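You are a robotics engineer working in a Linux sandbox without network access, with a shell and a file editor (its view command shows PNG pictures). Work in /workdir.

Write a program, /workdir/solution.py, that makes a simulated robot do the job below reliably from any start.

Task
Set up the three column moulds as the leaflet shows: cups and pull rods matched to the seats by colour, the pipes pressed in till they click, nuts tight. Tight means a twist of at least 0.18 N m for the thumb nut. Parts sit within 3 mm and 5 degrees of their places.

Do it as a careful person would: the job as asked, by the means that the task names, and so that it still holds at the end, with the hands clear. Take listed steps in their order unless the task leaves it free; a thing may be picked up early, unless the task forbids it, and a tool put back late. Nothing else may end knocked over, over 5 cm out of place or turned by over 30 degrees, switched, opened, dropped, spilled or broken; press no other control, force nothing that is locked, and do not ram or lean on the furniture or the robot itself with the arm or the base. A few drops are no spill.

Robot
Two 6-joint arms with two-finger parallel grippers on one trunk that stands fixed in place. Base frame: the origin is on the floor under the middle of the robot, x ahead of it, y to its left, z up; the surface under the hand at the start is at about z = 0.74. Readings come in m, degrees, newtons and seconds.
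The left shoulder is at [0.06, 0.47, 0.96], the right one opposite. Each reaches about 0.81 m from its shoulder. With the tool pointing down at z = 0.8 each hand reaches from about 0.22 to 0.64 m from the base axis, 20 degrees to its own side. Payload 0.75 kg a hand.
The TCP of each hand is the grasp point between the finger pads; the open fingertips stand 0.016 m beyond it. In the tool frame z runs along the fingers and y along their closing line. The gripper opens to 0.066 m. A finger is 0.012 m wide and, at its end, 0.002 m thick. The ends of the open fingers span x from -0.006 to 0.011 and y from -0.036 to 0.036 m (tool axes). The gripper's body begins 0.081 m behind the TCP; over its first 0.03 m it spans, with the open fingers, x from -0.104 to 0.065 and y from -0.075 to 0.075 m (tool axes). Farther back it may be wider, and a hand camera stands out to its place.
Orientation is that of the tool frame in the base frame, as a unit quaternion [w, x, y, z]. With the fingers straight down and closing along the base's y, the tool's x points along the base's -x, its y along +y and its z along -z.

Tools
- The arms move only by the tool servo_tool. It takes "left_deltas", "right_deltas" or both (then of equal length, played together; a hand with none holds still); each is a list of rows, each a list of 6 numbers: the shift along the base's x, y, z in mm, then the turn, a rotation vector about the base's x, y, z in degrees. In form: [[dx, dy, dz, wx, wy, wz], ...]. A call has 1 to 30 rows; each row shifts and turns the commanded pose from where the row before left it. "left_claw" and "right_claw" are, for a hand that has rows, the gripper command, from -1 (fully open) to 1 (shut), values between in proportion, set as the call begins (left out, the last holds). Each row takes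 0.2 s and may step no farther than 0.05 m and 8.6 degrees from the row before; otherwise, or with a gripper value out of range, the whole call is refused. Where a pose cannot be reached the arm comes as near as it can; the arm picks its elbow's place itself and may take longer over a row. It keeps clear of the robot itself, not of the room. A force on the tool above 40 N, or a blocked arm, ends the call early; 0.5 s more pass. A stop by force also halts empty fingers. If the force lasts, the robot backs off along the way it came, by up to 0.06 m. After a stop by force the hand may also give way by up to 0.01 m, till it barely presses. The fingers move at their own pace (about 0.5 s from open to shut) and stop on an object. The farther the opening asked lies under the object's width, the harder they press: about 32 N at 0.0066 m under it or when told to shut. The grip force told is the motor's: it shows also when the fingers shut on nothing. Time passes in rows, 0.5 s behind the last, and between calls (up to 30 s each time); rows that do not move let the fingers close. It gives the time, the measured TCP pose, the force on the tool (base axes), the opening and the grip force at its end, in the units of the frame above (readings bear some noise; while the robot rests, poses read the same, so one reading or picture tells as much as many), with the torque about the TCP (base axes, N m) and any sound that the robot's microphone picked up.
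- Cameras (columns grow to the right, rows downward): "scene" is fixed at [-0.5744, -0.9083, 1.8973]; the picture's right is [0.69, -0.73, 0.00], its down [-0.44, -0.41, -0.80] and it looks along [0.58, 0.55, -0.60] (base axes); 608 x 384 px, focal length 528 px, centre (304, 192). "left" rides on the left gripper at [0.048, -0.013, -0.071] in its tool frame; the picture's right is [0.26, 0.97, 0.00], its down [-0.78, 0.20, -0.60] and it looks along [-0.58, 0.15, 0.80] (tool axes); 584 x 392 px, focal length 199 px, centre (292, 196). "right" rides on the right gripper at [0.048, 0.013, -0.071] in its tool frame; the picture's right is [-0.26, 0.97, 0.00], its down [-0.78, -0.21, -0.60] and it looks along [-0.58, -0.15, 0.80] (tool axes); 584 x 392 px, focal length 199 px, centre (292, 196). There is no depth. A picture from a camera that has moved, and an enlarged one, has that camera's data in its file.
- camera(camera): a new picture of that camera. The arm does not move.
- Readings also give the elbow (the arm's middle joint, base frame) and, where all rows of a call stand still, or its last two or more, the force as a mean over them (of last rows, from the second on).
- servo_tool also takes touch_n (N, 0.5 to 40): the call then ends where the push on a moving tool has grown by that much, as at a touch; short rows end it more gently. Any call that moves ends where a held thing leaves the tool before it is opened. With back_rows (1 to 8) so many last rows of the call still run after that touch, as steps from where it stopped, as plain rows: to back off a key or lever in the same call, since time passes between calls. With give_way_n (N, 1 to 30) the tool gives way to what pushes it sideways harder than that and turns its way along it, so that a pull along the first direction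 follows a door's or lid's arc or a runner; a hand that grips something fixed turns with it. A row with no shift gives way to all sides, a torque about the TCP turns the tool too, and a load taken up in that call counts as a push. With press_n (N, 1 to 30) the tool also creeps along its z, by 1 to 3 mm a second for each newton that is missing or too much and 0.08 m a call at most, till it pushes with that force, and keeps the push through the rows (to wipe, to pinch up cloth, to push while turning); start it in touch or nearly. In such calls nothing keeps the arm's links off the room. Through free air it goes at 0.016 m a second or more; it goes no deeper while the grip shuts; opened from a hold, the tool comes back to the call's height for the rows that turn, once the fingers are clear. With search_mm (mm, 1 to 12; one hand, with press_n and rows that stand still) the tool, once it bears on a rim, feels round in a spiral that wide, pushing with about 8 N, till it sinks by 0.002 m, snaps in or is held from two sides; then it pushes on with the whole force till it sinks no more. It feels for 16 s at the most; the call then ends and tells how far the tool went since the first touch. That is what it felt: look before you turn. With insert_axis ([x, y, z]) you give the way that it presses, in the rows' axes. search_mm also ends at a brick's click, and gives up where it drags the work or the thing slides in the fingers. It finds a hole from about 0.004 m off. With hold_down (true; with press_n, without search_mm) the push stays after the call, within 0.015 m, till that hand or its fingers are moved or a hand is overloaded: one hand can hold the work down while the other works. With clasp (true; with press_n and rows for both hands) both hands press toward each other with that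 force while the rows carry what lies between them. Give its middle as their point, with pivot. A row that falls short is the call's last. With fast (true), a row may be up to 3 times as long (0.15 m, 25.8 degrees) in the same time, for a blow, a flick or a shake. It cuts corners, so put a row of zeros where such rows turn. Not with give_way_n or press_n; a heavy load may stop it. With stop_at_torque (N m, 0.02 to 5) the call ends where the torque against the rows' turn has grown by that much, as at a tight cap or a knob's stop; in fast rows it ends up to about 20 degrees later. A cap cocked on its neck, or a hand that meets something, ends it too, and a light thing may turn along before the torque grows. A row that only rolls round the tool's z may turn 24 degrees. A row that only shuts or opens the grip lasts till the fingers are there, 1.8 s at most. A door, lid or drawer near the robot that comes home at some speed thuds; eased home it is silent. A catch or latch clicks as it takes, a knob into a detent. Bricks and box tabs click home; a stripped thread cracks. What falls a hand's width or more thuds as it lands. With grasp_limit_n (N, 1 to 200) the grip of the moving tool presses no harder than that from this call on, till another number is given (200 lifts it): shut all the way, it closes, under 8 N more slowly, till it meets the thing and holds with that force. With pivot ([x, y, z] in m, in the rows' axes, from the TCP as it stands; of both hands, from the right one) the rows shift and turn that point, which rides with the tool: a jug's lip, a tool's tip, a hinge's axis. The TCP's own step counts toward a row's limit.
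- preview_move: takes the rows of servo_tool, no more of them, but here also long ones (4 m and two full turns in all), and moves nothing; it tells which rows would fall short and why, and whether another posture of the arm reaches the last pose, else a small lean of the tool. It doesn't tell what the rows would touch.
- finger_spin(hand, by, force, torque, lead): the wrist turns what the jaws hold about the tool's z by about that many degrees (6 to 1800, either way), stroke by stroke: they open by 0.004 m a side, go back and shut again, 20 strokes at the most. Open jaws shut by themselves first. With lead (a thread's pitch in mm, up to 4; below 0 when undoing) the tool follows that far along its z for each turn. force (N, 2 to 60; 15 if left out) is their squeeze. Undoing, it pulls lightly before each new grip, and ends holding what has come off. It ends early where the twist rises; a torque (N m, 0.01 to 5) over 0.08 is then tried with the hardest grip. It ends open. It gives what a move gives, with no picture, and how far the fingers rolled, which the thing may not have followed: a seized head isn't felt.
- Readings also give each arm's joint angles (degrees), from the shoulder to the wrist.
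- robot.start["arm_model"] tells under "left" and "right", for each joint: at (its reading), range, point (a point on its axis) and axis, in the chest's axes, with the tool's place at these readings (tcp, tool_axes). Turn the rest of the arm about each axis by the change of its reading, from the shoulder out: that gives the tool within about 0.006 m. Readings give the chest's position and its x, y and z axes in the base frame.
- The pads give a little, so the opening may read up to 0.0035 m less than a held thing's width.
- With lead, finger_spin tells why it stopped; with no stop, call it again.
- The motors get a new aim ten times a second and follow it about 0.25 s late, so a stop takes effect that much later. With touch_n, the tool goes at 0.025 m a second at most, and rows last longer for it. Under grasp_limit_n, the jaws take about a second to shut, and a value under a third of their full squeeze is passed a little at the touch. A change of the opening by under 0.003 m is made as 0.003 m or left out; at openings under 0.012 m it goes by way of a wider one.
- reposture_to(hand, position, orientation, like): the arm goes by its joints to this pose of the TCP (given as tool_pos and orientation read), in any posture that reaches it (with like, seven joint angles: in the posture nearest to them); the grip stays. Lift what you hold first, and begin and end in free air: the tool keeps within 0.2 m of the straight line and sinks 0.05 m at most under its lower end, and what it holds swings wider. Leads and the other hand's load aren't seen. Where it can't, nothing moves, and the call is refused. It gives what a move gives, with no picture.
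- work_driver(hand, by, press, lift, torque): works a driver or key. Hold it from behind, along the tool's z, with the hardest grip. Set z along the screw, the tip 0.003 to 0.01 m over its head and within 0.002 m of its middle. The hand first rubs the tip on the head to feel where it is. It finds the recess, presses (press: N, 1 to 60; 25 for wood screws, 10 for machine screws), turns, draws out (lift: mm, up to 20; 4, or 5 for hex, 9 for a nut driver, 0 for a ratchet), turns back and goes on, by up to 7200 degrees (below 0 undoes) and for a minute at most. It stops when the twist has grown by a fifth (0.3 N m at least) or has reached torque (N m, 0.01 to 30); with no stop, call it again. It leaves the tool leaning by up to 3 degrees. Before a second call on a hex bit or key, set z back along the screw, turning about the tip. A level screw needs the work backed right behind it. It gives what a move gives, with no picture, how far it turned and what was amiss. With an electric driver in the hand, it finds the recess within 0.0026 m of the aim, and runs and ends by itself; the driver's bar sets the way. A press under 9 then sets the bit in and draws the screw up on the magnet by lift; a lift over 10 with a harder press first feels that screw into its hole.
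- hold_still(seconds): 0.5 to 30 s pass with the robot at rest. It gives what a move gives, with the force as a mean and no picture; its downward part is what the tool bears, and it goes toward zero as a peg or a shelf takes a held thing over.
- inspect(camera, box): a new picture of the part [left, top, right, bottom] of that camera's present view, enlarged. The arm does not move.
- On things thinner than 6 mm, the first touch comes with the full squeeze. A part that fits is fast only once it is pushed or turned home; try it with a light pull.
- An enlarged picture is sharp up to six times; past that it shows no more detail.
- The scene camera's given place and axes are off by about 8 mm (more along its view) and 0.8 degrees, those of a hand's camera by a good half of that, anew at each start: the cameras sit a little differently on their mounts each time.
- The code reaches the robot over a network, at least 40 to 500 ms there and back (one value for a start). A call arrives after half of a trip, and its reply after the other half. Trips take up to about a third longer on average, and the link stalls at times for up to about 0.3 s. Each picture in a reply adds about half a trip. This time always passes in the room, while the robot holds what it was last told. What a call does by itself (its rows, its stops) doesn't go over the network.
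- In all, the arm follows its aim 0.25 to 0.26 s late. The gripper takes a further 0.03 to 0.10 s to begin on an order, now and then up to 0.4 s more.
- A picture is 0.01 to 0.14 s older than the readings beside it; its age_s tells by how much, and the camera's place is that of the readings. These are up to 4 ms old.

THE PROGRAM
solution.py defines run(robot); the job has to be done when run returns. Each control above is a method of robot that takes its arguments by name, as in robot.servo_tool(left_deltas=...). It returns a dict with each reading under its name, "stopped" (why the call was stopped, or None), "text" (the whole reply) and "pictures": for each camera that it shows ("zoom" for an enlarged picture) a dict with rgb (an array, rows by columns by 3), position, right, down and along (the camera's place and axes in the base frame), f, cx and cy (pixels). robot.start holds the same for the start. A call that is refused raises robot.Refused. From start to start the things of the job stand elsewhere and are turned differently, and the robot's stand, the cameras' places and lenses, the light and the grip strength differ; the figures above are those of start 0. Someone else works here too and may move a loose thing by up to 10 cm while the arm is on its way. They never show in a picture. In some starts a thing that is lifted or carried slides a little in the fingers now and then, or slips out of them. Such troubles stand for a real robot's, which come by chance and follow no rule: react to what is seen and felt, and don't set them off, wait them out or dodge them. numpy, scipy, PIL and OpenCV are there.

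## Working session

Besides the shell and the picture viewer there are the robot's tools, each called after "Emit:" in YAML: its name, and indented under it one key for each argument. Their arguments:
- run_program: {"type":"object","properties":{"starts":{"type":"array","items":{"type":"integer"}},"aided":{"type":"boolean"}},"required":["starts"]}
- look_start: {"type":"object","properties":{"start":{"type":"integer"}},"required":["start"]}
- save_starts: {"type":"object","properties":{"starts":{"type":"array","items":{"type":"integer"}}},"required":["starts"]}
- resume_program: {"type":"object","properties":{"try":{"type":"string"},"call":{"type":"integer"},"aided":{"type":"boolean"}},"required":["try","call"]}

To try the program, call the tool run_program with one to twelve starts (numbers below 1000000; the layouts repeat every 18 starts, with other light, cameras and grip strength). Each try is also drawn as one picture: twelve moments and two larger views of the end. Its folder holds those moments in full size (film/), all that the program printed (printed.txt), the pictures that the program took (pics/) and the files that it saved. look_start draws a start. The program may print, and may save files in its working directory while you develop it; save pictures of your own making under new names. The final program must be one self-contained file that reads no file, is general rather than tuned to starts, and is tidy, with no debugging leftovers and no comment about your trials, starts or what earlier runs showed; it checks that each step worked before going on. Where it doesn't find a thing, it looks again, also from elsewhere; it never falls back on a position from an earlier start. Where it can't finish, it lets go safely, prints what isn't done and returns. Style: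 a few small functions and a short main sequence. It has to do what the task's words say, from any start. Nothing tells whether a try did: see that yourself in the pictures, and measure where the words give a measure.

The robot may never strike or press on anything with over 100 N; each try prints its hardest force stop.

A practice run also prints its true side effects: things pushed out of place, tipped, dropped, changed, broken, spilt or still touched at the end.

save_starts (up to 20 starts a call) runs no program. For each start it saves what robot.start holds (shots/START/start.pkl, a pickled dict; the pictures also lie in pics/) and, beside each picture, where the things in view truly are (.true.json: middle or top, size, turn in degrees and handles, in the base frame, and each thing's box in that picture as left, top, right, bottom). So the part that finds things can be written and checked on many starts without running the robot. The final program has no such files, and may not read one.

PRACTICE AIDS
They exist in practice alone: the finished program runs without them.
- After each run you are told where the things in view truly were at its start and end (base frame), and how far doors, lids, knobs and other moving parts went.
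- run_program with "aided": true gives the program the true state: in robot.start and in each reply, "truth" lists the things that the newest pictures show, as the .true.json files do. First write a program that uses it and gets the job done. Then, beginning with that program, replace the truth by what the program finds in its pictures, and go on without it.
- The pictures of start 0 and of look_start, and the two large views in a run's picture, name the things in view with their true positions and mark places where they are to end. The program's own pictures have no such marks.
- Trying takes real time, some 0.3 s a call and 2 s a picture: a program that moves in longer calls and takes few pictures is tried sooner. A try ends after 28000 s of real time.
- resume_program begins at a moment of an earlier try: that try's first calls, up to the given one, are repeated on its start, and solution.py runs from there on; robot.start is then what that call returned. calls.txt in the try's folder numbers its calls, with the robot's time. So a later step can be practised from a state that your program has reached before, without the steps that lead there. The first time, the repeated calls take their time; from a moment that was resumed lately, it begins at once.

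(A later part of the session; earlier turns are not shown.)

```bash
cd /workdir; cat src/c_vision.py
```

```text
# ---------------------------------------------------------------- vision

def sample(image, pixels):
    return cv2.remap(image, pixels.astype(np.float32), None, cv2.INTER_LINEAR)


class View:
    """A picture, with the frame of the camera that took it and the things that it may show."""

    def __init__(self, picture, camera, things):
        self.camera, self.things = camera, things
        self.f, self.centre = picture["f"], np.array([picture["cx"], picture["cy"]]) - .5
        self.size = np.array(picture["rgb"].shape[1::-1])
        self.rgb = cv2.GaussianBlur(picture["rgb"].astype(np.float32), (0, 0), .6)
        r, g, b = np.moveaxis(np.log(self.rgb + 10), 2, 0)
        self.tone = np.dstack([(r + g + b) / 3, r - g, g - b])
        self.gradients = {}

    def project(self, points):
        return points[..., :2] / np.maximum(points[..., 2:], 5 * MM) * self.f + self.centre

    def normals(self, T, points, tangents):
        along = self.project(apply(T, points + 1e-5 * tangents)) - self.project(apply(T, points))
        return along[:, ::-1] * [-1, 1] / (norm(along, axis=1)[:, None] + 1e-12)

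    def shows(self, points):
        pixels = self.project(points)
        return (points[..., Z] > 20 * MM) & ((pixels > 5) & (pixels < self.size - 6)).all(-1)

    def gradient(self, blur):
        if blur not in self.gradients:
            tone = cv2.GaussianBlur(self.tone, (0, 0), blur) * (2.5 * blur)
            self.gradients[blur] = np.gradient(tone, axis=1), np.gradient(tone, axis=0)
        return self.gradients[blur]

    def scene(self, without):
        back = inv(self.camera.pose())
        return [(thing, back @ thing.pose()) for thing in self.things if thing.known and thing is not without]

    def cast(self, scene, rays):
        """For each ray, the length, material and upward slope of what it meets in the scene."""
        depth, material, slope = np.full(len(rays), FAR), np.zeros(len(rays), int), np.zeros(len(rays))
        units, up = rays / norm(rays, axis=1)[:, None], self.camera.pose()[Z, :3]
        for thing, T in scene:
            for solid in thing.solids:
                centre = apply(T, solid.centre)
                gap = centre @ centre - solid.radius ** 2
                near = np.flatnonzero(units @ centre > (np.sqrt(gap) if gap > 0 else -FAR))
                if len(near):
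                    with np.errstate(all="ignore"):
                        t, normal = solid.cast(inv(T)[:3, 3], rays[near] @ T[:3, :3])
                    first = t < depth[near]
                    hit = near[first]
                    depth[hit], material[hit] = t[first], solid.material
                    slope[hit] = normal[first] * (up @ T[:3, Z]) * (solid.material != FINGER)
        return depth, material, slope

    def unexplained(self):
        """A mask of the pixels that show no known thing."""
        u, v = np.meshgrid(*((np.arange(2, size, 4) - centre) / self.f for size, centre in zip(self.size, self.centre)))
        depth = self.cast(self.scene(None), np.c_[u.ravel(), v.ravel(), np.ones(u.size)])[0]
        return cv2.resize((depth == FAR).astype(np.float32).reshape(u.shape), self.size.tolist())[..., None]


def agreement(gradients, pixels, normals, contrast):
    """For each set of pixels, how well the picture's edges there agree with the expected ones."""
    steps = sum(np.einsum("mnk,nk->mn", sample(gradient, pixels), contrast * normal[:, None])
                for gradient, normal in zip(gradients, normals.T))
    return np.tanh(1.5 * steps).mean(1)


class Outline:
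    """Points on the edges of a thing at pose T that a view shows, or would show if nothing were in the way."""

    def __init__(self, view, thing, T, alone=False):
        self.view, eye = view, inv(T)[:3, 3]
        step = max(.7 * MM, 4 * norm(eye) / view.f)
        edges = [edge for solid in thing.solids if solid.material != UNKNOWN for edge in solid.edges(eye, step)]
        local, tangents = (np.concatenate(column) for column in zip(*edges))
        shown = view.shows(apply(T, local)) | alone
        local, tangents = local[shown], tangents[shown]
        points, normals = apply(T, local), view.normals(T, local, tangents)
        aside = np.c_[normals, 0 * normals[:, 0]] * .15 * MM
        hits = view.cast([(thing, T)] + ([] if alone else view.scene(thing)), np.r_[points - aside, points + aside])
        depth, material, slope = (hit.reshape(2, -1) for hit in hits)
        contrast = CONTRAST[material[1]] - CONTRAST[material[0]]
        contrast[:, 0] += .35 * (material[0] == material[1]) * (slope[1] - slope[0])
        keep = ((depth.max(0) > 1 - MM / points[:, Z]) & (norm(contrast, axis=1) > .15)
                & (material != UNKNOWN).all(0))
        self.local, self.tangents, self.normals = local[keep], tangents[keep], normals[keep]
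        points, contrast = points[keep], contrast[keep]
        self.count, self.pixels = len(points), view.project(points)
        self.contrast = contrast / (contrast ** 2).sum(1)[:, None]
        self.scale = view.f / points[:, Z]
        J = (T[:2, :3] - (points[:, :2] / points[:, 2:])[..., None] * T[Z, :3]) * self.scale[:, None, None]
        self.J = np.concatenate([J, np.cross(self.local[:, None], J)], 2)

    def score(self, twists, blur):
        some = slice(None, None, self.count // 120 + 1)
        pixels = self.pixels[some] + (twists @ self.J[some].reshape(-1, 6).T).reshape(len(twists), -1, 2)
        return agreement(self.view.gradient(blur), pixels, self.normals[some], self.contrast[some])

    def search(self, cov, swarm=400):
        """The best small motion within the covariance, by a swarm of guesses that closes in."""
        root = np.linalg.cholesky(cov)
        width = np.sqrt(((self.J @ root) ** 2).sum((1, 2)).mean())
        guesses, step = np.r_[np.zeros((1, 6)), RNG.normal(size=(2 * swarm, 6)) * 1.2], 1.0
        while width * step > 1:
            blur = 2 ** np.clip(np.round(np.log2(width * step / 4)), 0, 3)
            merit = self.score(guesses @ root.T, blur) - .002 * (guesses ** 2).sum(1)
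            best, step = guesses[np.argsort(-merit)[:swarm // 20]], step * .6
            jumps = RNG.normal(size=(swarm, 6)) * RNG.uniform(.2, .9, (swarm, 1)) * step
            guesses = np.r_[best, np.repeat(best, 20, 0) + jumps]
        return root @ guesses[0]

    def match(self, reach):
        """For each point, how many pixels off the nearest fitting edge lies, and how well it fits."""
        offsets, along = np.arange(-reach - 2, reach + 2.01, .5), self.normals[:, None, ::-1] * [-1, 1]
        line = self.pixels[:, None] + offsets[:, None] * self.normals[:, None]
        rgb, tone = (sum(sample(image, np.clip(line + k * along, 0, self.view.size - 1)) for k in (-1, 0, 1)) / 3
                     for image in (self.view.rgb, self.view.tone))
        steep, offsets = norm(rgb[:, 3:-1] - rgb[:, 1:-3], axis=2), offsets[3:-3]
        before, here, after = steep[:, :-2], steep[:, 1:-1], steep[:, 2:]
        likeness = ((tone[:, 6:] - tone[:, :-6]) * self.contrast[:, None]).sum(2)
        weight = np.clip(2 * likeness, 0, 1) * (here >= before) * (here > after)
        offsets = offsets + np.clip((before - after) / np.minimum(before - 2 * here + after, -1e-6), -1, 1) / 4
        best = np.arange(self.count), (weight * np.exp(-(offsets / reach) ** 2)).argmax(1)
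        return offsets[best], weight[best]


class Fit:
    """The pose of a thing in a view. Its quality is the share of the outline that was found."""

    def __init__(self, view, thing, within=None):
        self.view, self.thing, self.quality = view, thing, 0.0
        T = expected = inv(view.camera.pose()) @ thing.pose()
        self.before = thing.doubt(view.camera) + spread(.15, .1)
        prior, outline = np.linalg.inv(self.before), Outline(view, thing, T)
        area = self.before if within is None else np.linalg.inv(prior + np.linalg.inv(within))
        self.count = outline.count
        for share, reach in ((1, 0), (1 / 16, 0), (0, 3), (0, 2), (0, 1.5)):
            if outline.count < 12:
                return
            if share:
                step = outline.search(area * share)
            else:
                step, information = self.solve(outline, reach, prior, to_twist(inv(expected) @ T))
            T = T @ from_twist(step)
            if reach != 1.5 and step.any():
                outline = Outline(view, thing, T)
        self.change, self.after = to_twist(inv(expected) @ T), np.linalg.inv(information + prior)
        self.count, self.quality, self.outline, self.T = outline.count, self.share, outline, T

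    def solve(self, outline, reach, prior, change):
        noise = np.hypot(1, .3 * MM * outline.scale)
        offsets, weights = outline.match(reach * np.round(np.median(noise)))
        J = np.einsum("nk,nkj->nj", outline.normals, outline.J) / noise[:, None]
        offsets, step = offsets / noise, np.zeros(6)
        for _ in range(5):
            w = weights / (1 + ((offsets - J @ step) * 2.5 / reach) ** 2) ** 2 * min(2, 150 / outline.count)
            information = J.T @ (J * w[:, None])
            step = np.linalg.solve(information + prior, J.T @ (w * offsets) - prior @ change)
        self.share = (weights * (abs(offsets - J @ step) < .8)).mean()
        return step, information

    def coverage(self):
        """The share of the thing's outline that nothing hides."""
        return self.count / Outline(self.view, self.thing, self.T, alone=True).count if self.quality else 0

    def merit(self):
        """The quality, less where something black or white shows colour inside its outline."""
        material = self.thing.solids[0].material
        if not self.quality or CONTRAST[material, 1:].any():
            return self.quality
        ends = self.outline.pixels[RNG.integers(self.count, size=(2, 400))]
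        pixels = ends[0] + RNG.uniform(size=(400, 1)) * (ends[1] - ends[0])
        rays = np.c_[(pixels - self.view.centre) / self.view.f, np.ones(400)]
        inside = self.view.cast([(self.thing, self.T)] + self.view.scene(self.thing), rays)[1] == material
        coloured = norm(sample(self.view.tone, pixels[None])[0][inside, 1:], axis=1) > .17
        return self.quality * min(1, 1.15 - 1.15 * coloured.sum() / max(1, inside.sum())) ** 2

    def accept(self):
        self.thing.observe(self.view.camera, self.change, self.before, self.after)

    def pose(self):
        return self.view.camera.pose() @ self.T


def scan(view, thing, rest, yaws, step, cell=.08):
    """Tries a thing in this resting pose all over the table. Gives the best scores with their poses."""
    back, mask, found = inv(view.camera.pose()), view.unexplained(), []
    ticks = np.arange(-cell / 2, cell / 2, step) + step / 2
    offsets = np.array(box(ticks, ticks, [0]))
    for centre in box(np.arange(.26, .72, cell), np.arange(-.52, .56, cell), [0]):
        middle = apply(back, centre + rest[:3, 3])
        if view.shows(middle + offsets @ back[:3, :3].T).any():
            outline = Outline(view, thing, back @ pose(centre) @ rest, alone=True)
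            some = slice(None, None, outline.count // 70 + 1)
            blur = 2 ** np.clip(np.round(np.log2(.5 * step * view.f / middle[Z])), 0, 3)
            gradients = [gradient * mask for gradient in view.gradient(blur)]
            for yaw in yaws:
                T = pose(centre) @ turn(Z, yaw) @ rest
                pixels = view.project(apply(back @ T, outline.local[some]) + (offsets @ back[:3, :3].T)[:, None])
                normals = view.normals(back @ T, outline.local[some], outline.tangents[some])
                scores = agreement(gradients, pixels, normals, outline.contrast[some])
                found.append((scores.max(), pose(offsets[scores.argmax()]) @ T))
    return sorted(found, key=lambda option: -option[0])
```

```bash
cd /workdir; cat src/d_arm.py src/e_plan.py
```

```text
# ---------------------------------------------------------------- arms

UPPER_ARM, FOREARM, HAND, FULL_OPENING = 0.30594, 0.3, 0.1997, 0.066
SHOULDERS = dict(left=np.array([.06, .47, .96]), right=np.array([.06, -.47, .96]))
JOINTS = ((Z, 0), (Y, 0), (Y, UPPER_ARM), (Z, FOREARM), (Y, 0), (Z, 0))
SAG = np.array([0, -.8, -.45, 0, -.25, 0]) * DEG
PLAY = np.array([.2, .7, .25, 0, 0, 0]) * DEG
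STILL = [0.0] * 6
STIFFNESS = np.array([80, 240, 250, 25, 50, 15])


def links(q):
    return [shift(z=length) @ turn(axis, angle) for (axis, length), angle in zip(JOINTS, q)]


def forward(side, q):
    return np.linalg.multi_dot([pose(SHOULDERS[side]), *links(q), shift(z=HAND)])


def inverse(side, T):
    x, y, z = T[:3, 3] - HAND * T[:3, Z] - SHOULDERS[side]
    elbow = np.arccos(np.clip((x * x + y * y + z * z - UPPER_ARM ** 2 - FOREARM ** 2) / (2 * UPPER_ARM * FOREARM), -1, 1))
    swing = np.arctan2(y, x)
    lift = np.arctan2(np.hypot(x, y), z) - np.arctan2(FOREARM * np.sin(elbow), UPPER_ARM + FOREARM * np.cos(elbow))
    W = (turn(Z, swing) @ turn(Y, lift + elbow)).T @ T
    return np.array([swing, lift, elbow, np.arctan2(W[Y, Z], W[X, Z]), np.arccos(np.clip(W[Z, Z], -1, 1)),
                     np.arctan2(W[Z, Y], -W[Z, X])])


def read_pose(reply, side):
    return pose(reply[side + "_tool_pos"], Rotation.from_quat(np.roll(reply[side + "_orientation"], -1)).as_matrix())


def camera_pose(picture):
    axes = np.c_[picture["right"], picture["down"], picture["along"]]
    return pose(picture["position"], Rotation.from_matrix(axes).as_matrix())


class Linkage:
    """The chain of frames from the shoulder to the tool, its camera and its fingers."""

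    def __init__(self, start, side):
        self.side, self.opening = side, None
        self.chain = [Frame(None, pose(SHOULDERS[side]), spread(6, .7))]
        for (axis, _), deg in zip(JOINTS, (1, 1, 1, 2, 2, 2)):
            self.chain.append(Frame(self.chain[-1], np.eye(4), spread(.3, np.where(np.arange(3) == axis, deg, .05))))
        self.tool = Frame(self.chain[-1], shift(z=HAND), spread(.5, .12))
        mount = inv(read_pose(start, side)) @ camera_pose(start["pictures"][side])
        self.camera = Frame(self.tool, mount, spread((3, 3, 6), .6))
        self.fingers = Frame(self.tool, np.eye(4), spread(.4, .4))
        self.fingers.known, self.fingers.kind = True, "fingers"
        self.q = inverse(side, read_pose(start, side))
        self.sense(read_pose(start, side), start[side + "_opening"])

    def sense(self, T, opening):
        """Takes in a read pose. The tool's small unmodelled error fades with the way gone."""
        q = inverse(self.side, T)
        keep = np.exp(-norm(q - self.q) / (25 * DEG))
        self.tool.loosen(spread(.5, .12) * (1 - keep ** 2), keep)
        self.tool.fix, self.q = from_twist(to_twist(self.tool.fix) * keep), q
        for frame, link in zip(self.chain[1:], links(q)):
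            frame.nominal = link
        if self.opening is None or abs(opening - self.opening) > .15 * MM:
            self.opening, self.fingers.solids = opening, hand_shape(opening)

    def true_pose(self, q):
        nominal = [self.chain[0].nominal, *links(q), self.tool.nominal]
        return np.linalg.multi_dot([T @ frame.fix for T, frame in zip(nominal, self.chain + [self.tool])])

    def joints(self, T, rounds=3):
        """The joint readings at which the tool truly is at T."""
        aim = T
        for _ in range(rounds):
            q = inverse(self.side, aim)
            aim = T @ inv(self.true_pose(q)) @ forward(self.side, q)
        return inverse(self.side, aim)


class Arm(Linkage):
    """Moves by joint angles, with each joint's command led by the friction it has to overcome."""

    def __init__(self, robot, side):
        super().__init__(robot.start, side)
        self.robot, self.held, self.reply, self.heard = robot, None, robot.start, ""
        self.command = self.q + SAG
        self.lens = {key: robot.start["pictures"][side][key] for key in ("f", "cx", "cy")}

    def rows_to(self, command):
        start, self.command = self.command, command
        for n in range(1, 200):
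            poses = [forward(self.side, q) for q in np.linspace(start, command, n + 1)]
            rows = np.array([np.r_[(B - A)[:3, 3] / MM, to_twist(B @ inv(A))[3:] / DEG] for A, B in zip(poses, poses[1:])])
            if norm(rows[:, :3], axis=1).max() < 40 and norm(rows[:, 3:], axis=1).max() < 8:
                break
        return rows.tolist()

    def send(self, rows, opening=None):
        claw = {} if opening is None else {self.side + "_claw": float(1 - 2 * opening / FULL_OPENING)}
        for i in range(0, len(rows), 30):
            self.reply = self.robot.servo_tool(**{self.side + "_deltas": rows[i:i + 30]}, **claw)
            self.sense(read_pose(self.reply, self.side), self.reply[self.side + "_opening"])
            self.heard += str(self.reply.get("heard") or "")
            if self.reply["stopped"]:
                self.command = self.q + SAG
                raise Trouble(f"the {self.side} arm was stopped: {self.reply['stopped']}")

    def follow(self, path, opening=None, wait=0, gently=True, touching=False):
        """Goes through joint readings. In free air the command's offset is learnt from the end pose."""
        rows, q, slack = [STILL] * wait, self.q, np.clip(self.command - self.q - SAG, -PLAY, PLAY)
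        for goal in path:
            q, slack = goal, np.clip(slack + 5 * (goal - q), -PLAY, PLAY)
            rows += self.rows_to(q + SAG + slack)
        while gently and norm(rows[-1][:3]) + 3 * norm(rows[-1][3:]) > .12:
            rows += np.outer((.45, .55), rows.pop()).tolist()
        self.send(rows, opening)
        if not touching:
            self.command += (.6 if gently else 1) * (self.q + SAG + slack - self.command)

    def line(self, start, end, step):
        """Joint readings along a straight line between two true poses of the tool."""
        twist = to_twist(inv(start) @ end)
        n = int(max(norm(twist[:3]) / step, norm(twist[3:]) / (6 * DEG))) + 1
        return [self.joints(start @ from_twist(twist * (k + 1) / n)) for k in range(n)]

    def slide(self, T, step=8 * MM, **options):
        self.follow(self.line(self.tool.pose(), T, step), **options)

    def rise(self, z, step=8 * MM, **options):
        self.slide(shift(z=z) @ self.tool.pose(), step, **options)

    def rates(self, point):
        """How a point of the tool moves with each joint."""
        places = np.array([apply(self.true_pose(self.q + step), point) for step in np.eye(7, 6) * 1e-6])
        return (places[:6] - places[6]).T * 1e6

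    def settle(self, T, point, across, height, tries=7):
        """Corrects the pose until this point of the tool is where it belongs. The wrist does the fine work."""
        for _ in range(tries):
            miss = apply(self.tool.pose(), point) - apply(T, point)
            twisted = norm(to_twist(inv(T) @ self.tool.pose())[3:])
            if norm(miss[:2]) > 3 * MM or abs(miss[Z]) > height or twisted > 1.5 * DEG:
                self.follow([self.joints(T)])
            elif norm(miss[:2]) > across:
                self.follow([self.q - np.r_[0, 0, 0, np.linalg.solve(self.rates(point)[:2, 3:5], .85 * miss[:2]), 0]])
            else:
                break

    def push(self, q, point, force):
        """Sends the joints so far past q that this point of the tool presses straight down."""
        goal = q + SAG - force * self.rates(point)[Z] / STIFFNESS
        rows = [row for command in np.linspace(self.command, goal, 4)[1:] for row in self.rows_to(command)]
        self.send(rows + [STILL] * 2)

    def twist(self):
        """The torque about the tool's own axis."""
        return self.reply[self.side + "_torque"] @ self.tool.pose()[:3, Z]

    def grip(self, opening):
        self.send([STILL] * 3, opening)

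    def photograph(self, points=None):
        """A picture from the hand's camera, enlarged to just show these points."""
        size = 2 * np.array([self.lens["cx"], self.lens["cy"]])
        zoom = 1
        if points is not None:
            x, y, z = apply(inv(self.camera.pose()), points).T
            pixels = np.clip(size / 2 + self.lens["f"] * np.c_[x, y] / np.maximum(z, MM)[:, None], 0, size)
            zoom = np.clip((size / (1.25 * np.ptp(pixels, axis=0) + 12)).min(), 1, 6)
        if zoom < 1.2:
            picture = self.robot.camera(camera=self.side)["pictures"][self.side]
        else:
            half = size / 2 / zoom
            centre = np.clip((pixels.min(0) + pixels.max(0)) / 2, half, size - half)
            area = np.r_[centre - half, centre + half].round().astype(int).tolist()
            picture = self.robot.inspect(camera=self.side, box=area)["pictures"]["zoom"]
        self.sense(camera_pose(picture) @ inv(self.camera.nominal), self.opening)
        return picture


# ---------------------------------------------------------------- parts and planning

# For each kind: the width between the fingers and the height at which their pads take it.
GRIPS = dict(cup=(51.2, 18), pipe=(44, 108), brace=(58, 9), nut=(26.6, 15), rod=(15, 168), collar=(56, 27))
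PAD = np.array([3, 0, 9]) * MM
LOWEST = np.array([-100, -80, 18, -150, 22, -170]) * DEG
HIGHEST = np.array([120, 78, 150, 150, 121, 170]) * DEG


class Part(Frame):
    def __init__(self, kind, colour):
        super().__init__(None, np.eye(4), spread(0, 0))
        self.kind, self.colour, self.solids = kind, colour, shape(kind, colour)
        self.name = f"{colour} {kind}" if colour in SEAT_X else kind
        self.known, self.home, self.place = False, None, None
        self.width, self.grip_height = np.array(GRIPS.get(kind, (0, 0))) * MM
        self.cloud = np.concatenate([points for solid in self.solids
                                     for points, _ in solid.edges(np.array([1., 0, 0]), 15 * MM)])
        self.height = self.cloud[:, Z].max()

    def middle(self):
        return apply(self.pose(), np.array([0, 0, self.height / 2]))

    def points(self):
        return apply(self.pose(), self.cloud)

    def rests(self):
        """The ways in which it may stand or lie on the table, each with the headings to try."""
        round_trip = 180 if self.kind in ("brace", "pipe") else 360
        if self.kind in ("base", "brace"):
            return [(shift(z=TABLE if self.kind == "base" else TRAY), np.arange(0, round_trip, 5) * DEG)]
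        rests = [(shift(z=TRAY), [0])]
        if self.kind in ("pipe", "rod", "cup"):
            T = turn(X, (93.6 if self.kind == "rod" else 90) * DEG) @ shift(z=-self.height / 2)
            rests.append((shift(z=TRAY - apply(T, self.cloud)[:, Z].min()) @ T, np.arange(0, round_trip, 9) * DEG))
        return rests

    def lay(self, T):
        """Assumes that it rests on the table somewhere near T. Gives the covariance of a close search."""
        lift, slant = dict(base=(.3, .1), nut=(3, 10)).get(self.kind, (2.5, 1))
        level = shift(z=self.height / 2) @ pose(axes=T[:3, :3].T)
        self.put(None, T, about(level, spread((50, 50, lift), (slant, slant, 20))))
        return about(level, spread((5, 5, 99), (99, 99, 15 if self.kind == "nut" else 4)))

    def jolt(self, mm, deg):
        """Allows for its having slid and swung between the pads of the tool that holds it."""
        pads = inv(self.pose()) @ self.parent.pose() @ pose(PAD)
        self.loosen(about(pads, spread((mm, mm / 5, mm), (deg / 3, deg, deg / 3))))

    def gape(self):
        return min(FULL_OPENING, self.width + 18 * MM)

    def spins(self):
        """The turns about its axis that leave it the same to the fingers."""
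        first, step = dict(brace=(0, 180), nut=(22.5, 45)).get(self.kind, (0, 15))
        return np.arange(first, 360, step) * DEG

    def grips(self):
        """Poses of the tool on the part, with the lean of each."""
        leans = np.array([0, 12, 24, 36, 48, 60, 72, -12, -24, -36, -48, -60, -72]) * DEG
        offsets = np.array([0, -18, 18, -36, 36, -54, 54, -72, 72] if self.kind == "brace" else [0]) * MM
        return [(lean, shift(x, 0, self.grip_height) @ turn(Y, np.pi - lean) @ pose(-PAD))
                for lean in leans for x in offsets]


def hand_balls(opening):
    """The hand as balls (x, y, z, radius) in the tool frame."""
    d = np.linspace(0, 96, 13)
    xs = (-1.4 - .33 * d, 3.5 - .05 * d, np.minimum(8.3 + .21 * d + 14 * (d > 35), 32))
    ys = (opening / MM / 2 + .09 * d, opening / MM / 2 + 2.2 + .41 * d)
    fingers = [np.c_[x, side * y, 16 - d, 0 * d] for x in xs for y in ys for side in (-1, 1)]
    blocks = ((box((-20, 0, 20), np.linspace(-63, 63, 8), (-93, -118)), 13),
              (box(np.linspace(-92, 53, 9), (-15, 15), (-93, -122)), 13),
              (box([48], (-15, 0, 15), [-76]), 12), (box([0], [0], (-150, -175, -200)), 45))
    return np.concatenate(fingers + [np.c_[centres, np.full(len(centres), r)] for centres, r in blocks]) * MM


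def strain(q):
    """How awkward a posture is: stretched, near the wrist's singularity or twisted."""
    if (q < LOWEST).any() or (q > HIGHEST).any():
        return np.inf
    _, _, elbow, twist, bend, roll = q / DEG
    return (max(0, 40 - elbow) / 15) ** 2 + (max(0, 40 - bend) / 15) ** 2 + (twist / 60) ** 2 + (roll / 300) ** 2


class Room:
    """What the hands have to keep clear of."""

    def __init__(self, parts, without=None):
        self.solids = [(solid, inv(part.pose()), apply(part.pose(), solid.centre)) for part in parts
                       if part.known and part is not without for solid in part.solids
                       if part.kind != "base" or solid.material < RINGS]
        self.back = parts[0].middle()[X] + .15 if parts[0].known else .62

    def clearance(self, arm, T, q, balls):
        elbow = apply(pose(SHOULDERS[arm.side]) @ turn(Z, q[0]) @ turn(Y, q[1]), np.array([0, 0, UPPER_ARM]))
        points = np.r_[apply(T, balls[:, :3]), np.linspace(T[:3, 3] - HAND * T[:3, Z], elbow, 8)]
        radii = np.r_[balls[:, 3], np.full(8, .04)]
        behind = self.back + .25 * (points[:, Z] - TABLE) - points[:, X] + np.maximum(0, abs(points[:, Y]) - .25)
        gap = min(.04, (points[:, Z] - radii).min() - TRAY + 8 * MM, (behind - radii).min())
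        low, high = (points - radii[:, None]).min(0), (points + radii[:, None]).max(0)
        for solid, back, centre in self.solids:
            if norm(centre - np.clip(centre, low, high)) - solid.radius < gap:
                gap = min(gap, (solid.distance(apply(back, points)) - radii).min())
        return gap

    def best_spin(self, arm, place, spins, grip, opening, rise, limit=np.inf):
        """The cost and the spin of the best way to hold this grip at a place and up to `rise` above."""
        options, balls = [], hand_balls(opening)
        for spin in spins:
            poses = [shift(z=z) @ place @ turn(Z, spin) @ grip for z in (0, rise / 2, rise)]
            rough = inverse(arm.side, poses[0])
            if abs(poses[0][Z, Y]) < .15 and ((rough > LOWEST - .3) & (rough < HIGHEST + .2)).all():
                qs = [arm.joints(T, 1) for T in poses]
                options.append((max(map(strain, qs)), spin, poses, qs))
        best = (limit, None)
        for cost, spin, poses, qs in sorted(options, key=lambda option: option[0]):
            if cost < best[0]:
                gap = min(self.clearance(arm, T, q, balls) for T, q in zip(poses, qs))
                best = min(best, (cost + (max(0, 12 - gap / MM) / 4) ** 2 if gap > -2 * MM else np.inf, spin),
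                           key=lambda option: option[0])
        return best

    def path(self, arm, goal, balls):
        """Joint readings that lead to the goal: straight, or up, across and down, or by a point drawn at random."""
        def gap(q):
            return self.clearance(arm, arm.true_pose(q), q, balls)

        def moved(q, way):
            T = pose(way) @ forward(arm.side, q)
            wrist = T[:3, 3] - HAND * T[:3, Z] - SHOULDERS[arm.side]
            T[:2, 3] -= wrist[:2] * max(0, 1 - np.sqrt(max(.01, .596 ** 2 - wrist[Z] ** 2)) / norm(wrist[:2]))
            return np.clip(inverse(arm.side, T), LOWEST, HIGHEST)

        def ways():
            heights = np.array([forward(arm.side, q)[Z, 3] for q in (arm.q, goal)])
            yield [goal]
            for rises in heights.max() + np.arange(0, .25, .03)[:, None] - heights:
                yield [moved(q, (0, 0, z)) for q, z in zip((arm.q, goal), rises)] + [goal]
            for _ in range(60):
                first, last = (moved(q, RNG.uniform((-.02, -.02, 0), (.01, .02, .12))) for q in (arm.q, goal))
                yield [first, moved(first + RNG.uniform() * (last - first), RNG.uniform((-.2, -.05, -.03), (0, .05, .15))), last, goal]

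        best, enough = (-np.inf, None), min(.025, gap(arm.q) - 3 * MM, gap(goal) - 3 * MM)
        for count, path in enumerate(ways()):
            least = np.inf
            for a, b in zip([arm.q] + path, path):
                for q in np.linspace(a, b, int(abs(b - a).max() / (3 * DEG)) + 2)[1:]:
                    least = min(least, gap(q)) if least > best[0] else least
            best = max(best, (least, path), key=lambda option: option[0])
            if best[0] >= min(enough, .025 if count < 9 else .015):
                break
        return best[1]
```

```bash
cd /workdir; cat src/f_job.py
```

```text
# ---------------------------------------------------------------- looking

SEEN, FOUND = .35, .47


def note(*words):
    pass


def spot(view, part, lying):
    """Looks all over a view for a part whose place is not known, and takes it in if it is there."""
    others = [thing.middle() for thing in view.things if isinstance(thing, Part) and thing.known and not thing.parent]
    best, last = (FOUND, None, None), part.pose()
    for (rest, yaws), trust in zip(part.rests(), (1, .82)[:1 + lying]):
        tried = []
        for score, T in scan(view, part, rest, yaws, (3.2 if len(yaws) == 1 else 7) * MM) if best[0] < .6 else ():
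            if score < .14 or len(tried) == 6 or best[0] > .65:
                break
            if all(abs(T - other)[:3, 3].max() > .015 or abs(T - other).max() > .5 for other in tried):
                tried.append(T)
                for _ in range(3):
                    fit = Fit(view, part, part.lay(T))
                    merit = trust * fit.merit() * fit.coverage()
                    if merit < .25 or any(norm(apply(fit.pose(), [0, 0, part.height / 2]) - c) < .022 for c in others):
                        break
                    best = max(best, (merit, T, fit), key=lambda option: option[0])
                    way = fit.pose() @ inv(rest)
                    T = shift(*apply(way, [0, 0, rest[Z, 3]])[:2]) @ turn(Z, heading(way)) @ rest
    merit, T, fit = best
    part.lay(T if fit else last)
    if fit:
        fit.accept()
        part.known = True
        note("found", part.name, merit, part.middle() / MM, tilt(part.pose()) / DEG)


def stations():
    """Places to look at the table from: the side, the tool's pose and the corners of what it shows."""
    for x, z, depth, ys in ((.31, 1.14, .39, (-.12, -.32, .08, .26)), (.3, 1.02, .24, (-.04, -.22, -.4, .06, .22, .38)),
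                            (.43, 1.02, .24, (-.1, -.25, -.42, .1, .25, .4))):
        for y in ys:
            corners = box((x - .045, x - .045 + depth), (y - .17, y + .17), [TRAY]) + [(x + depth - .1, y, .9)]
            yield "left" if y > 0 else "right", shift(x, y, z) @ turn(Y, np.pi - 16 * DEG), np.array(corners)


class Bench:
    """The two arms and the parts, and the ways to see and to handle them."""

    def __init__(self, robot):
        self.arms = [Arm(robot, side) for side in SHOULDERS]
        self.base, self.brace = Part("base", "wood"), Part("brace", "wood")
        self.cups, self.rods = ({colour: Part(kind, colour) for colour in SEAT_X} for kind in ("cup", "rod"))
        self.pipes, self.collars, self.nuts = ([Part(kind, colour) for _ in range(n)] for kind, colour, n in
                                               (("pipe", "white", 3), ("collar", "black", 3), ("nut", "black", 2)))
        self.parts = [self.base, self.brace, *self.cups.values(), *self.collars, *self.pipes, *self.rods.values(), *self.nuts]
        self.columns, self.away = {}, set(self.arms)
        for arm in self.arms:
            self.look(arm, picture=robot.start["pictures"][arm.side])

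    def other(self, arm):
        return self.arms[arm is self.arms[0]]

    def seat(self, x, z):
        """A place on the base's row of seats, as a function that follows the base."""
        return lambda: self.base.pose() @ shift(x * MM, ROW_Y * MM, z * MM)

    def look(self, arm, first=(), points=None, picture=None):
        """Takes a picture and fits the known parts to it: these first, then, in a wide view, those near."""
        view = View(picture or arm.photograph(points), arm.camera, self.parts + [each.fingers for each in self.arms])
        centre = first[0].middle() if first else arm.tool.pose()[:3, 3]
        near = sorted((part for part in self.parts if part.known), key=lambda part: norm(part.middle() - centre))
        view.fits = {}
        for thing in ([] if arm.held else [arm.fingers]) + [self.base, *first] + near[:7 if points is None else 0]:
            if thing.known and thing not in view.fits:
                fit = view.fits[thing] = Fit(view, thing)
                if fit.quality > SEEN:
                    fit.accept()
        return view

    def watch(self, arm, parts, points):
        """Looks closely from the working hand and from the other one. Tells how well each part was seen."""
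        self.base.loosen(spread((.3, .3, 0), (0, 0, .1)))
        views = [self.look(eye, parts, points) for eye in (arm, self.other(arm))]
        return {part: max(view.fits[part].quality for view in views) for part in (self.base, *parts)}

    def search(self):
        """Looks from one station after another until every part is known, first where it or its like was seen."""
        tour, fresh = list(stations()), not any(part.known for part in self.parts)
        for count in range(len(tour) + 1):
            lost = [part for part in self.parts if not part.known]
            if not lost:
                return
            if not tour:
                raise Trouble("cannot find: " + ", ".join(part.name for part in lost))
            hints = [part.middle() for part in lost[:1] + self.parts if part.kind == lost[0].kind and part.middle()[Z] > TABLE]
            if hints and (count >= 4 or not fresh):
                tour.sort(key=lambda station: norm(station[2].mean(0) - hints[0]))
            side, T, corners = tour.pop(0)
            arm = self.arms[side == "right"]
            self.travel(arm, T, FULL_OPENING)
            view, missed = self.look(arm, self.parts, corners), set()
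            for part in lost:
                if part.name not in missed and "base" not in missed:
                    spot(view, part, count >= 4 or part.home is not None or tilt(part.pose()) > 1)
                    missed |= set() if part.known else {part.name}

    # ------------------------------------------------------------ moving

    def park(self, arm):
        """Puts a hand where it is out of the way and sees the base from the side."""
        side = np.sign(SHOULDERS[arm.side][Y])
        x, y = np.clip(self.base.middle()[:2], (.47, -.12), (.56, .12)) if self.base.known else (.5, 0)
        T = shift(x - .21, y + .27 * side, 1.04) @ turn(Z, -50 * DEG * side) @ turn(Y, np.pi - 46 * DEG)
        arm.follow(self.way(arm, T), FULL_OPENING, gently=False)
        self.away.discard(arm)
        if self.base.known:
            self.look(arm)

    def way(self, arm, T):
        balls = hand_balls(FULL_OPENING)
        if arm.held:
            cloud = apply(inv(arm.tool.pose()), arm.held.points())
            balls = np.r_[balls, np.c_[cloud, np.zeros(len(cloud))]]
        return Room(self.parts + [self.other(arm).fingers], arm.held).path(arm, arm.joints(T), balls)

    def travel(self, arm, T, opening=None):
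        """Moves a hand through free air, after parking the other one."""
        if self.other(arm) in self.away:
            self.park(self.other(arm))
        self.away.add(arm)
        arm.follow(self.way(arm, T), opening, gently=False)
        if arm.held:
            self.check_grip(arm)
            arm.held.jolt(1, 3)

    @staticmethod
    def check_grip(arm):
        part = arm.held
        if abs(arm.opening - part.width + MM) > 4 * MM:
            part.attach(None, spread(0, 0))
            part.known, arm.held = False, None
            raise Trouble(f"the {part.name} is not in the fingers")

    def approach(self, arm, part, aim, opening):
        """Brings the open fingers round a part, to the tool pose `aim()`."""
        rise = part.points()[:, Z].max() - apply(aim(), PAD)[Z] + .017
        self.travel(arm, shift(z=rise + .02) @ aim(), opening)
        for again in (True, False):
            part.loosen(about(shift(z=part.grip_height), spread(1, .3)))
            fits = self.look(arm, [part]).fits
            gone = [thing for thing, fit in fits.items() if thing in self.parts and not thing.parent and
                    (fit.merit() < FOUND if thing is part else fit.count > 60 and fit.quality < .15)]
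            for thing in gone:
                thing.known = False
            if gone:
                raise Trouble(f"the {gone[0].name} is not where it was")
            if again:
                arm.slide(shift(z=rise) @ aim())
        arm.settle(shift(z=rise) @ aim(), PAD, 1.5 * MM, 6 * MM)
        arm.slide(shift(z=2 * MM) @ aim())
        arm.settle(aim(), PAD, 1.2 * MM, 1.5 * MM)

    def pick(self, arm, part, grip):
        self.approach(arm, part, lambda: part.pose() @ grip, part.gape())
        if tilt(part.pose()) < 4 * DEG and not part.parent:
            part.home = shift(*part.pose()[:3, 3]) @ turn(Z, heading(part.pose()))
        arm.grip(0)
        arm.held = part
        part.put(arm.tool, inv(grip), spread(0, 0))
        part.jolt(2, 2.5)
        self.check_grip(arm)
        arm.rise(.035, gently=False)
        self.look(arm, [part])
        note("in hand", part.name, to_twist(grip @ inv(arm.tool.pose()) @ part.pose()) / UNITS, arm.reply[arm.side + "_gripper_force"])

    def choose(self, part, source, target, entry, fussy):
        """The cost of the best way to take a part from one pose to another, with its arm and grip."""
        room, best = Room(self.parts, part), (40, None, None)
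        for lean, grip in part.grips():
            cost = fussy * (lean / (30 * DEG)) ** 2 + abs(grip[X, 3] + PAD[X]) * 20 * (part.kind == "brace")
            for arm in self.arms:
                if cost < best[0]:
                    there, spin = room.best_spin(arm, target, part.spins(), grip, part.width + 6 * MM, entry + .02, best[0] - cost)
                    if spin is not None:
                        here, spin = room.best_spin(arm, source, part.spins(), grip, part.gape(), .04, best[0] - cost - there)
                        if spin is not None:
                            best = (cost + here + there, arm, turn(Z, spin) @ grip)
        return best

    def free_places(self):
        """Where cups stood that are gone now, the nearest to the middle first."""
        taken = np.concatenate([part.points() for part in self.parts if part.known and not part.parent])
        homes = [cup.home for cup in self.cups.values() if cup.home is not None]
        return sorted((T for T in homes if norm(taken[:, :2] - T[:2, 3], axis=1).min() > .032), key=lambda T: abs(T[Y, 3]))

    def fetch(self, parts, target, entry, fussy):
        """Takes the handiest of these parts in a grip in which it can be put in, by way of a free place if need be."""
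        options = []
        for part in parts:
            ends = [np.eye(4)] + [shift(z=part.height) @ turn(X, np.pi)] * int(part.kind == "pipe" and tilt(part.pose()) > 1)
            for end in ends:
                options.append((*self.choose(part, part.pose() @ end, target, entry, fussy), part, end, None))
                for place in self.free_places()[:2] if options[-1][0] > 7 and part is not self.brace else ():
                    first, arm, grip = self.choose(part, part.pose() @ end, place, 0, .2)
                    options.append((first + self.choose(part, place, target, entry, fussy)[0] + 5, arm, grip, part, end, place))
        cost, arm, grip, part, end, place = min(options, key=lambda option: option[0])
        note("fetch", part.name, cost, arm and (arm.side, round(tilt(grip @ turn(Y, np.pi)) / DEG)), "relay" * (place is not None))
        if cost >= 40:
            raise Trouble(f"no arm can bring the {part.name} to its place")
        if end[Z, 3]:
            part.put(None, part.pose() @ end, spread(2, 1))
        self.pick(arm, part, grip)
        if place is None:
            return arm
        self.set_down(arm, place)
        return self.fetch([part], target, entry, fussy)

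    def bring(self, arm, place, rise):
        """Brings the held part over `place()`. Gives the tool's aim as a function of the part's pose."""
        part = arm.held

        def grip():
            return inv(part.pose()) @ arm.tool.pose()

        def aim(T):
            return place() @ T @ turn(Z, spin) @ grip()

        spins = part.spins() - part.spins()[0]
        spin = Room(self.parts, part).best_spin(arm, place(), spins, grip(), part.width + 6 * MM, rise + .015)[1]
        if spin is None:
            raise Trouble(f"the {part.name} cannot be brought to its place in this grip")
        self.travel(arm, aim(shift(z=rise + .025)))
        return aim

    def sight(self, arm, rim, guides):
        """Measures where the held part is against the rim that its foot has to meet."""
        part = arm.held
        foot = part.cloud[part.cloud[:, Z] < .03]
        for _ in range(3):
            self.check_grip(arm)
            seen = self.watch(arm, [*guides, part], np.r_[part.points(), apply(rim @ shift(z=-.02), foot)])
            if guides and max(seen[guide] for guide in (self.base, *guides)) < SEEN:
                self.base.known = False
                raise Trouble("the base is not where it was")
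            if seen[part] > FOUND:
                return
            part.jolt(5, 10)
        raise Trouble(f"the {part.name} cannot be made out in the fingers")

    def line_up(self, arm, place, aim, T, guides):
        """Holds the part at the pose T over its place, to half a millimetre."""
        arm.slide(aim(shift(z=2.5 * MM) @ T))
        arm.held.jolt(.3, 1)
        self.sight(arm, place() @ T, guides)
        arm.settle(aim(T), apply(inv(arm.tool.pose()), arm.held.pose()[:3, 3]), .5 * MM, 2.5 * MM)
        note("lined up", arm.held.name, to_twist(inv(place() @ T) @ arm.held.pose()) / UNITS)

    @staticmethod
    def lower(arm, place, z):
        """Moves the held part's foot straight to this height over its place. Tells how high it stays."""
        way = apply(place(), np.array([0, 0, z])) - arm.held.pose()[:3, 3]
        arm.slide(pose(way) @ arm.tool.pose(), 4 * MM, touching=True)
        note("lowered", arm.held.name, z * 1000, (inv(place()) @ arm.held.pose())[:3, 3] / MM)
        return (inv(place()) @ arm.held.pose())[Z, 3]

    def enter(self, arm, place, aim, entry, guides):
        """Gets the held part past the rim that it meets at `entry` over its place."""
        for _ in range(8):
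            self.line_up(arm, place, aim, shift(z=entry + 3.5 * MM), guides)
            if self.lower(arm, place, entry - 8 * MM) < entry - 2.5 * MM:
                return
        raise Trouble(f"the {arm.held.name} does not go in")

    def release(self, arm, place, parent, slack=0):
        """Lets go, lifts the hand clear and checks that the part stands at its place or within `slack` above."""
        part, arm.held = arm.held, None
        part.attach(parent, spread(2, 1.5))
        arm.grip(part.gape())
        arm.rise(part.points()[:, Z].max() - apply(arm.tool.pose(), PAD)[Z] + .03)
        seen = self.watch(arm, [part], part.points())[part]
        T = inv(place()) @ part.pose()
        note("released", part.name, seen, to_twist(T) / UNITS)
        if seen < SEEN:
            part.attach(None, spread(0, 0))
            part.known = False
        if seen < SEEN or tilt(T) > 6 * DEG or not -4 * MM < T[Z, 3] < slack + 3.5 * MM or parent and norm(T[:2, 3]) > 4 * MM:
            raise Trouble(f"the {part.name} does not stand at its place")
        part.stand(place() @ shift(z=T[Z, 3] * (slack > 0)))
        part.place = parent and place

    def set_down(self, arm, T):
        aim = self.bring(arm, lambda: T, 0)
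        self.sight(arm, T, [])
        arm.slide(aim(shift(z=6 * MM)))
        self.lower(arm, lambda: T, -3 * MM)
        self.release(arm, lambda: T, None)

    def tidy_up(self):
        """Empties the hands and finds whatever is not known."""
        for arm in self.away:
            if arm.held:
                self.check_grip(arm)
                part = arm.held
                homes = [part.home] if part.home is not None else self.free_places()
                arm.rise(max(.01, TABLE + .17 - part.points()[:, Z].min()))
                self.set_down(arm, homes[0] if homes else shift(*part.middle()[:2], TRAY))
                break
            if arm.opening < 5 * MM or arm.tool.pose()[Z, 3] < TABLE + .13:
                arm.grip(FULL_OPENING)
                arm.rise(.05)
        self.search()


UNITS = np.r_[[MM] * 3, [DEG] * 3]
```

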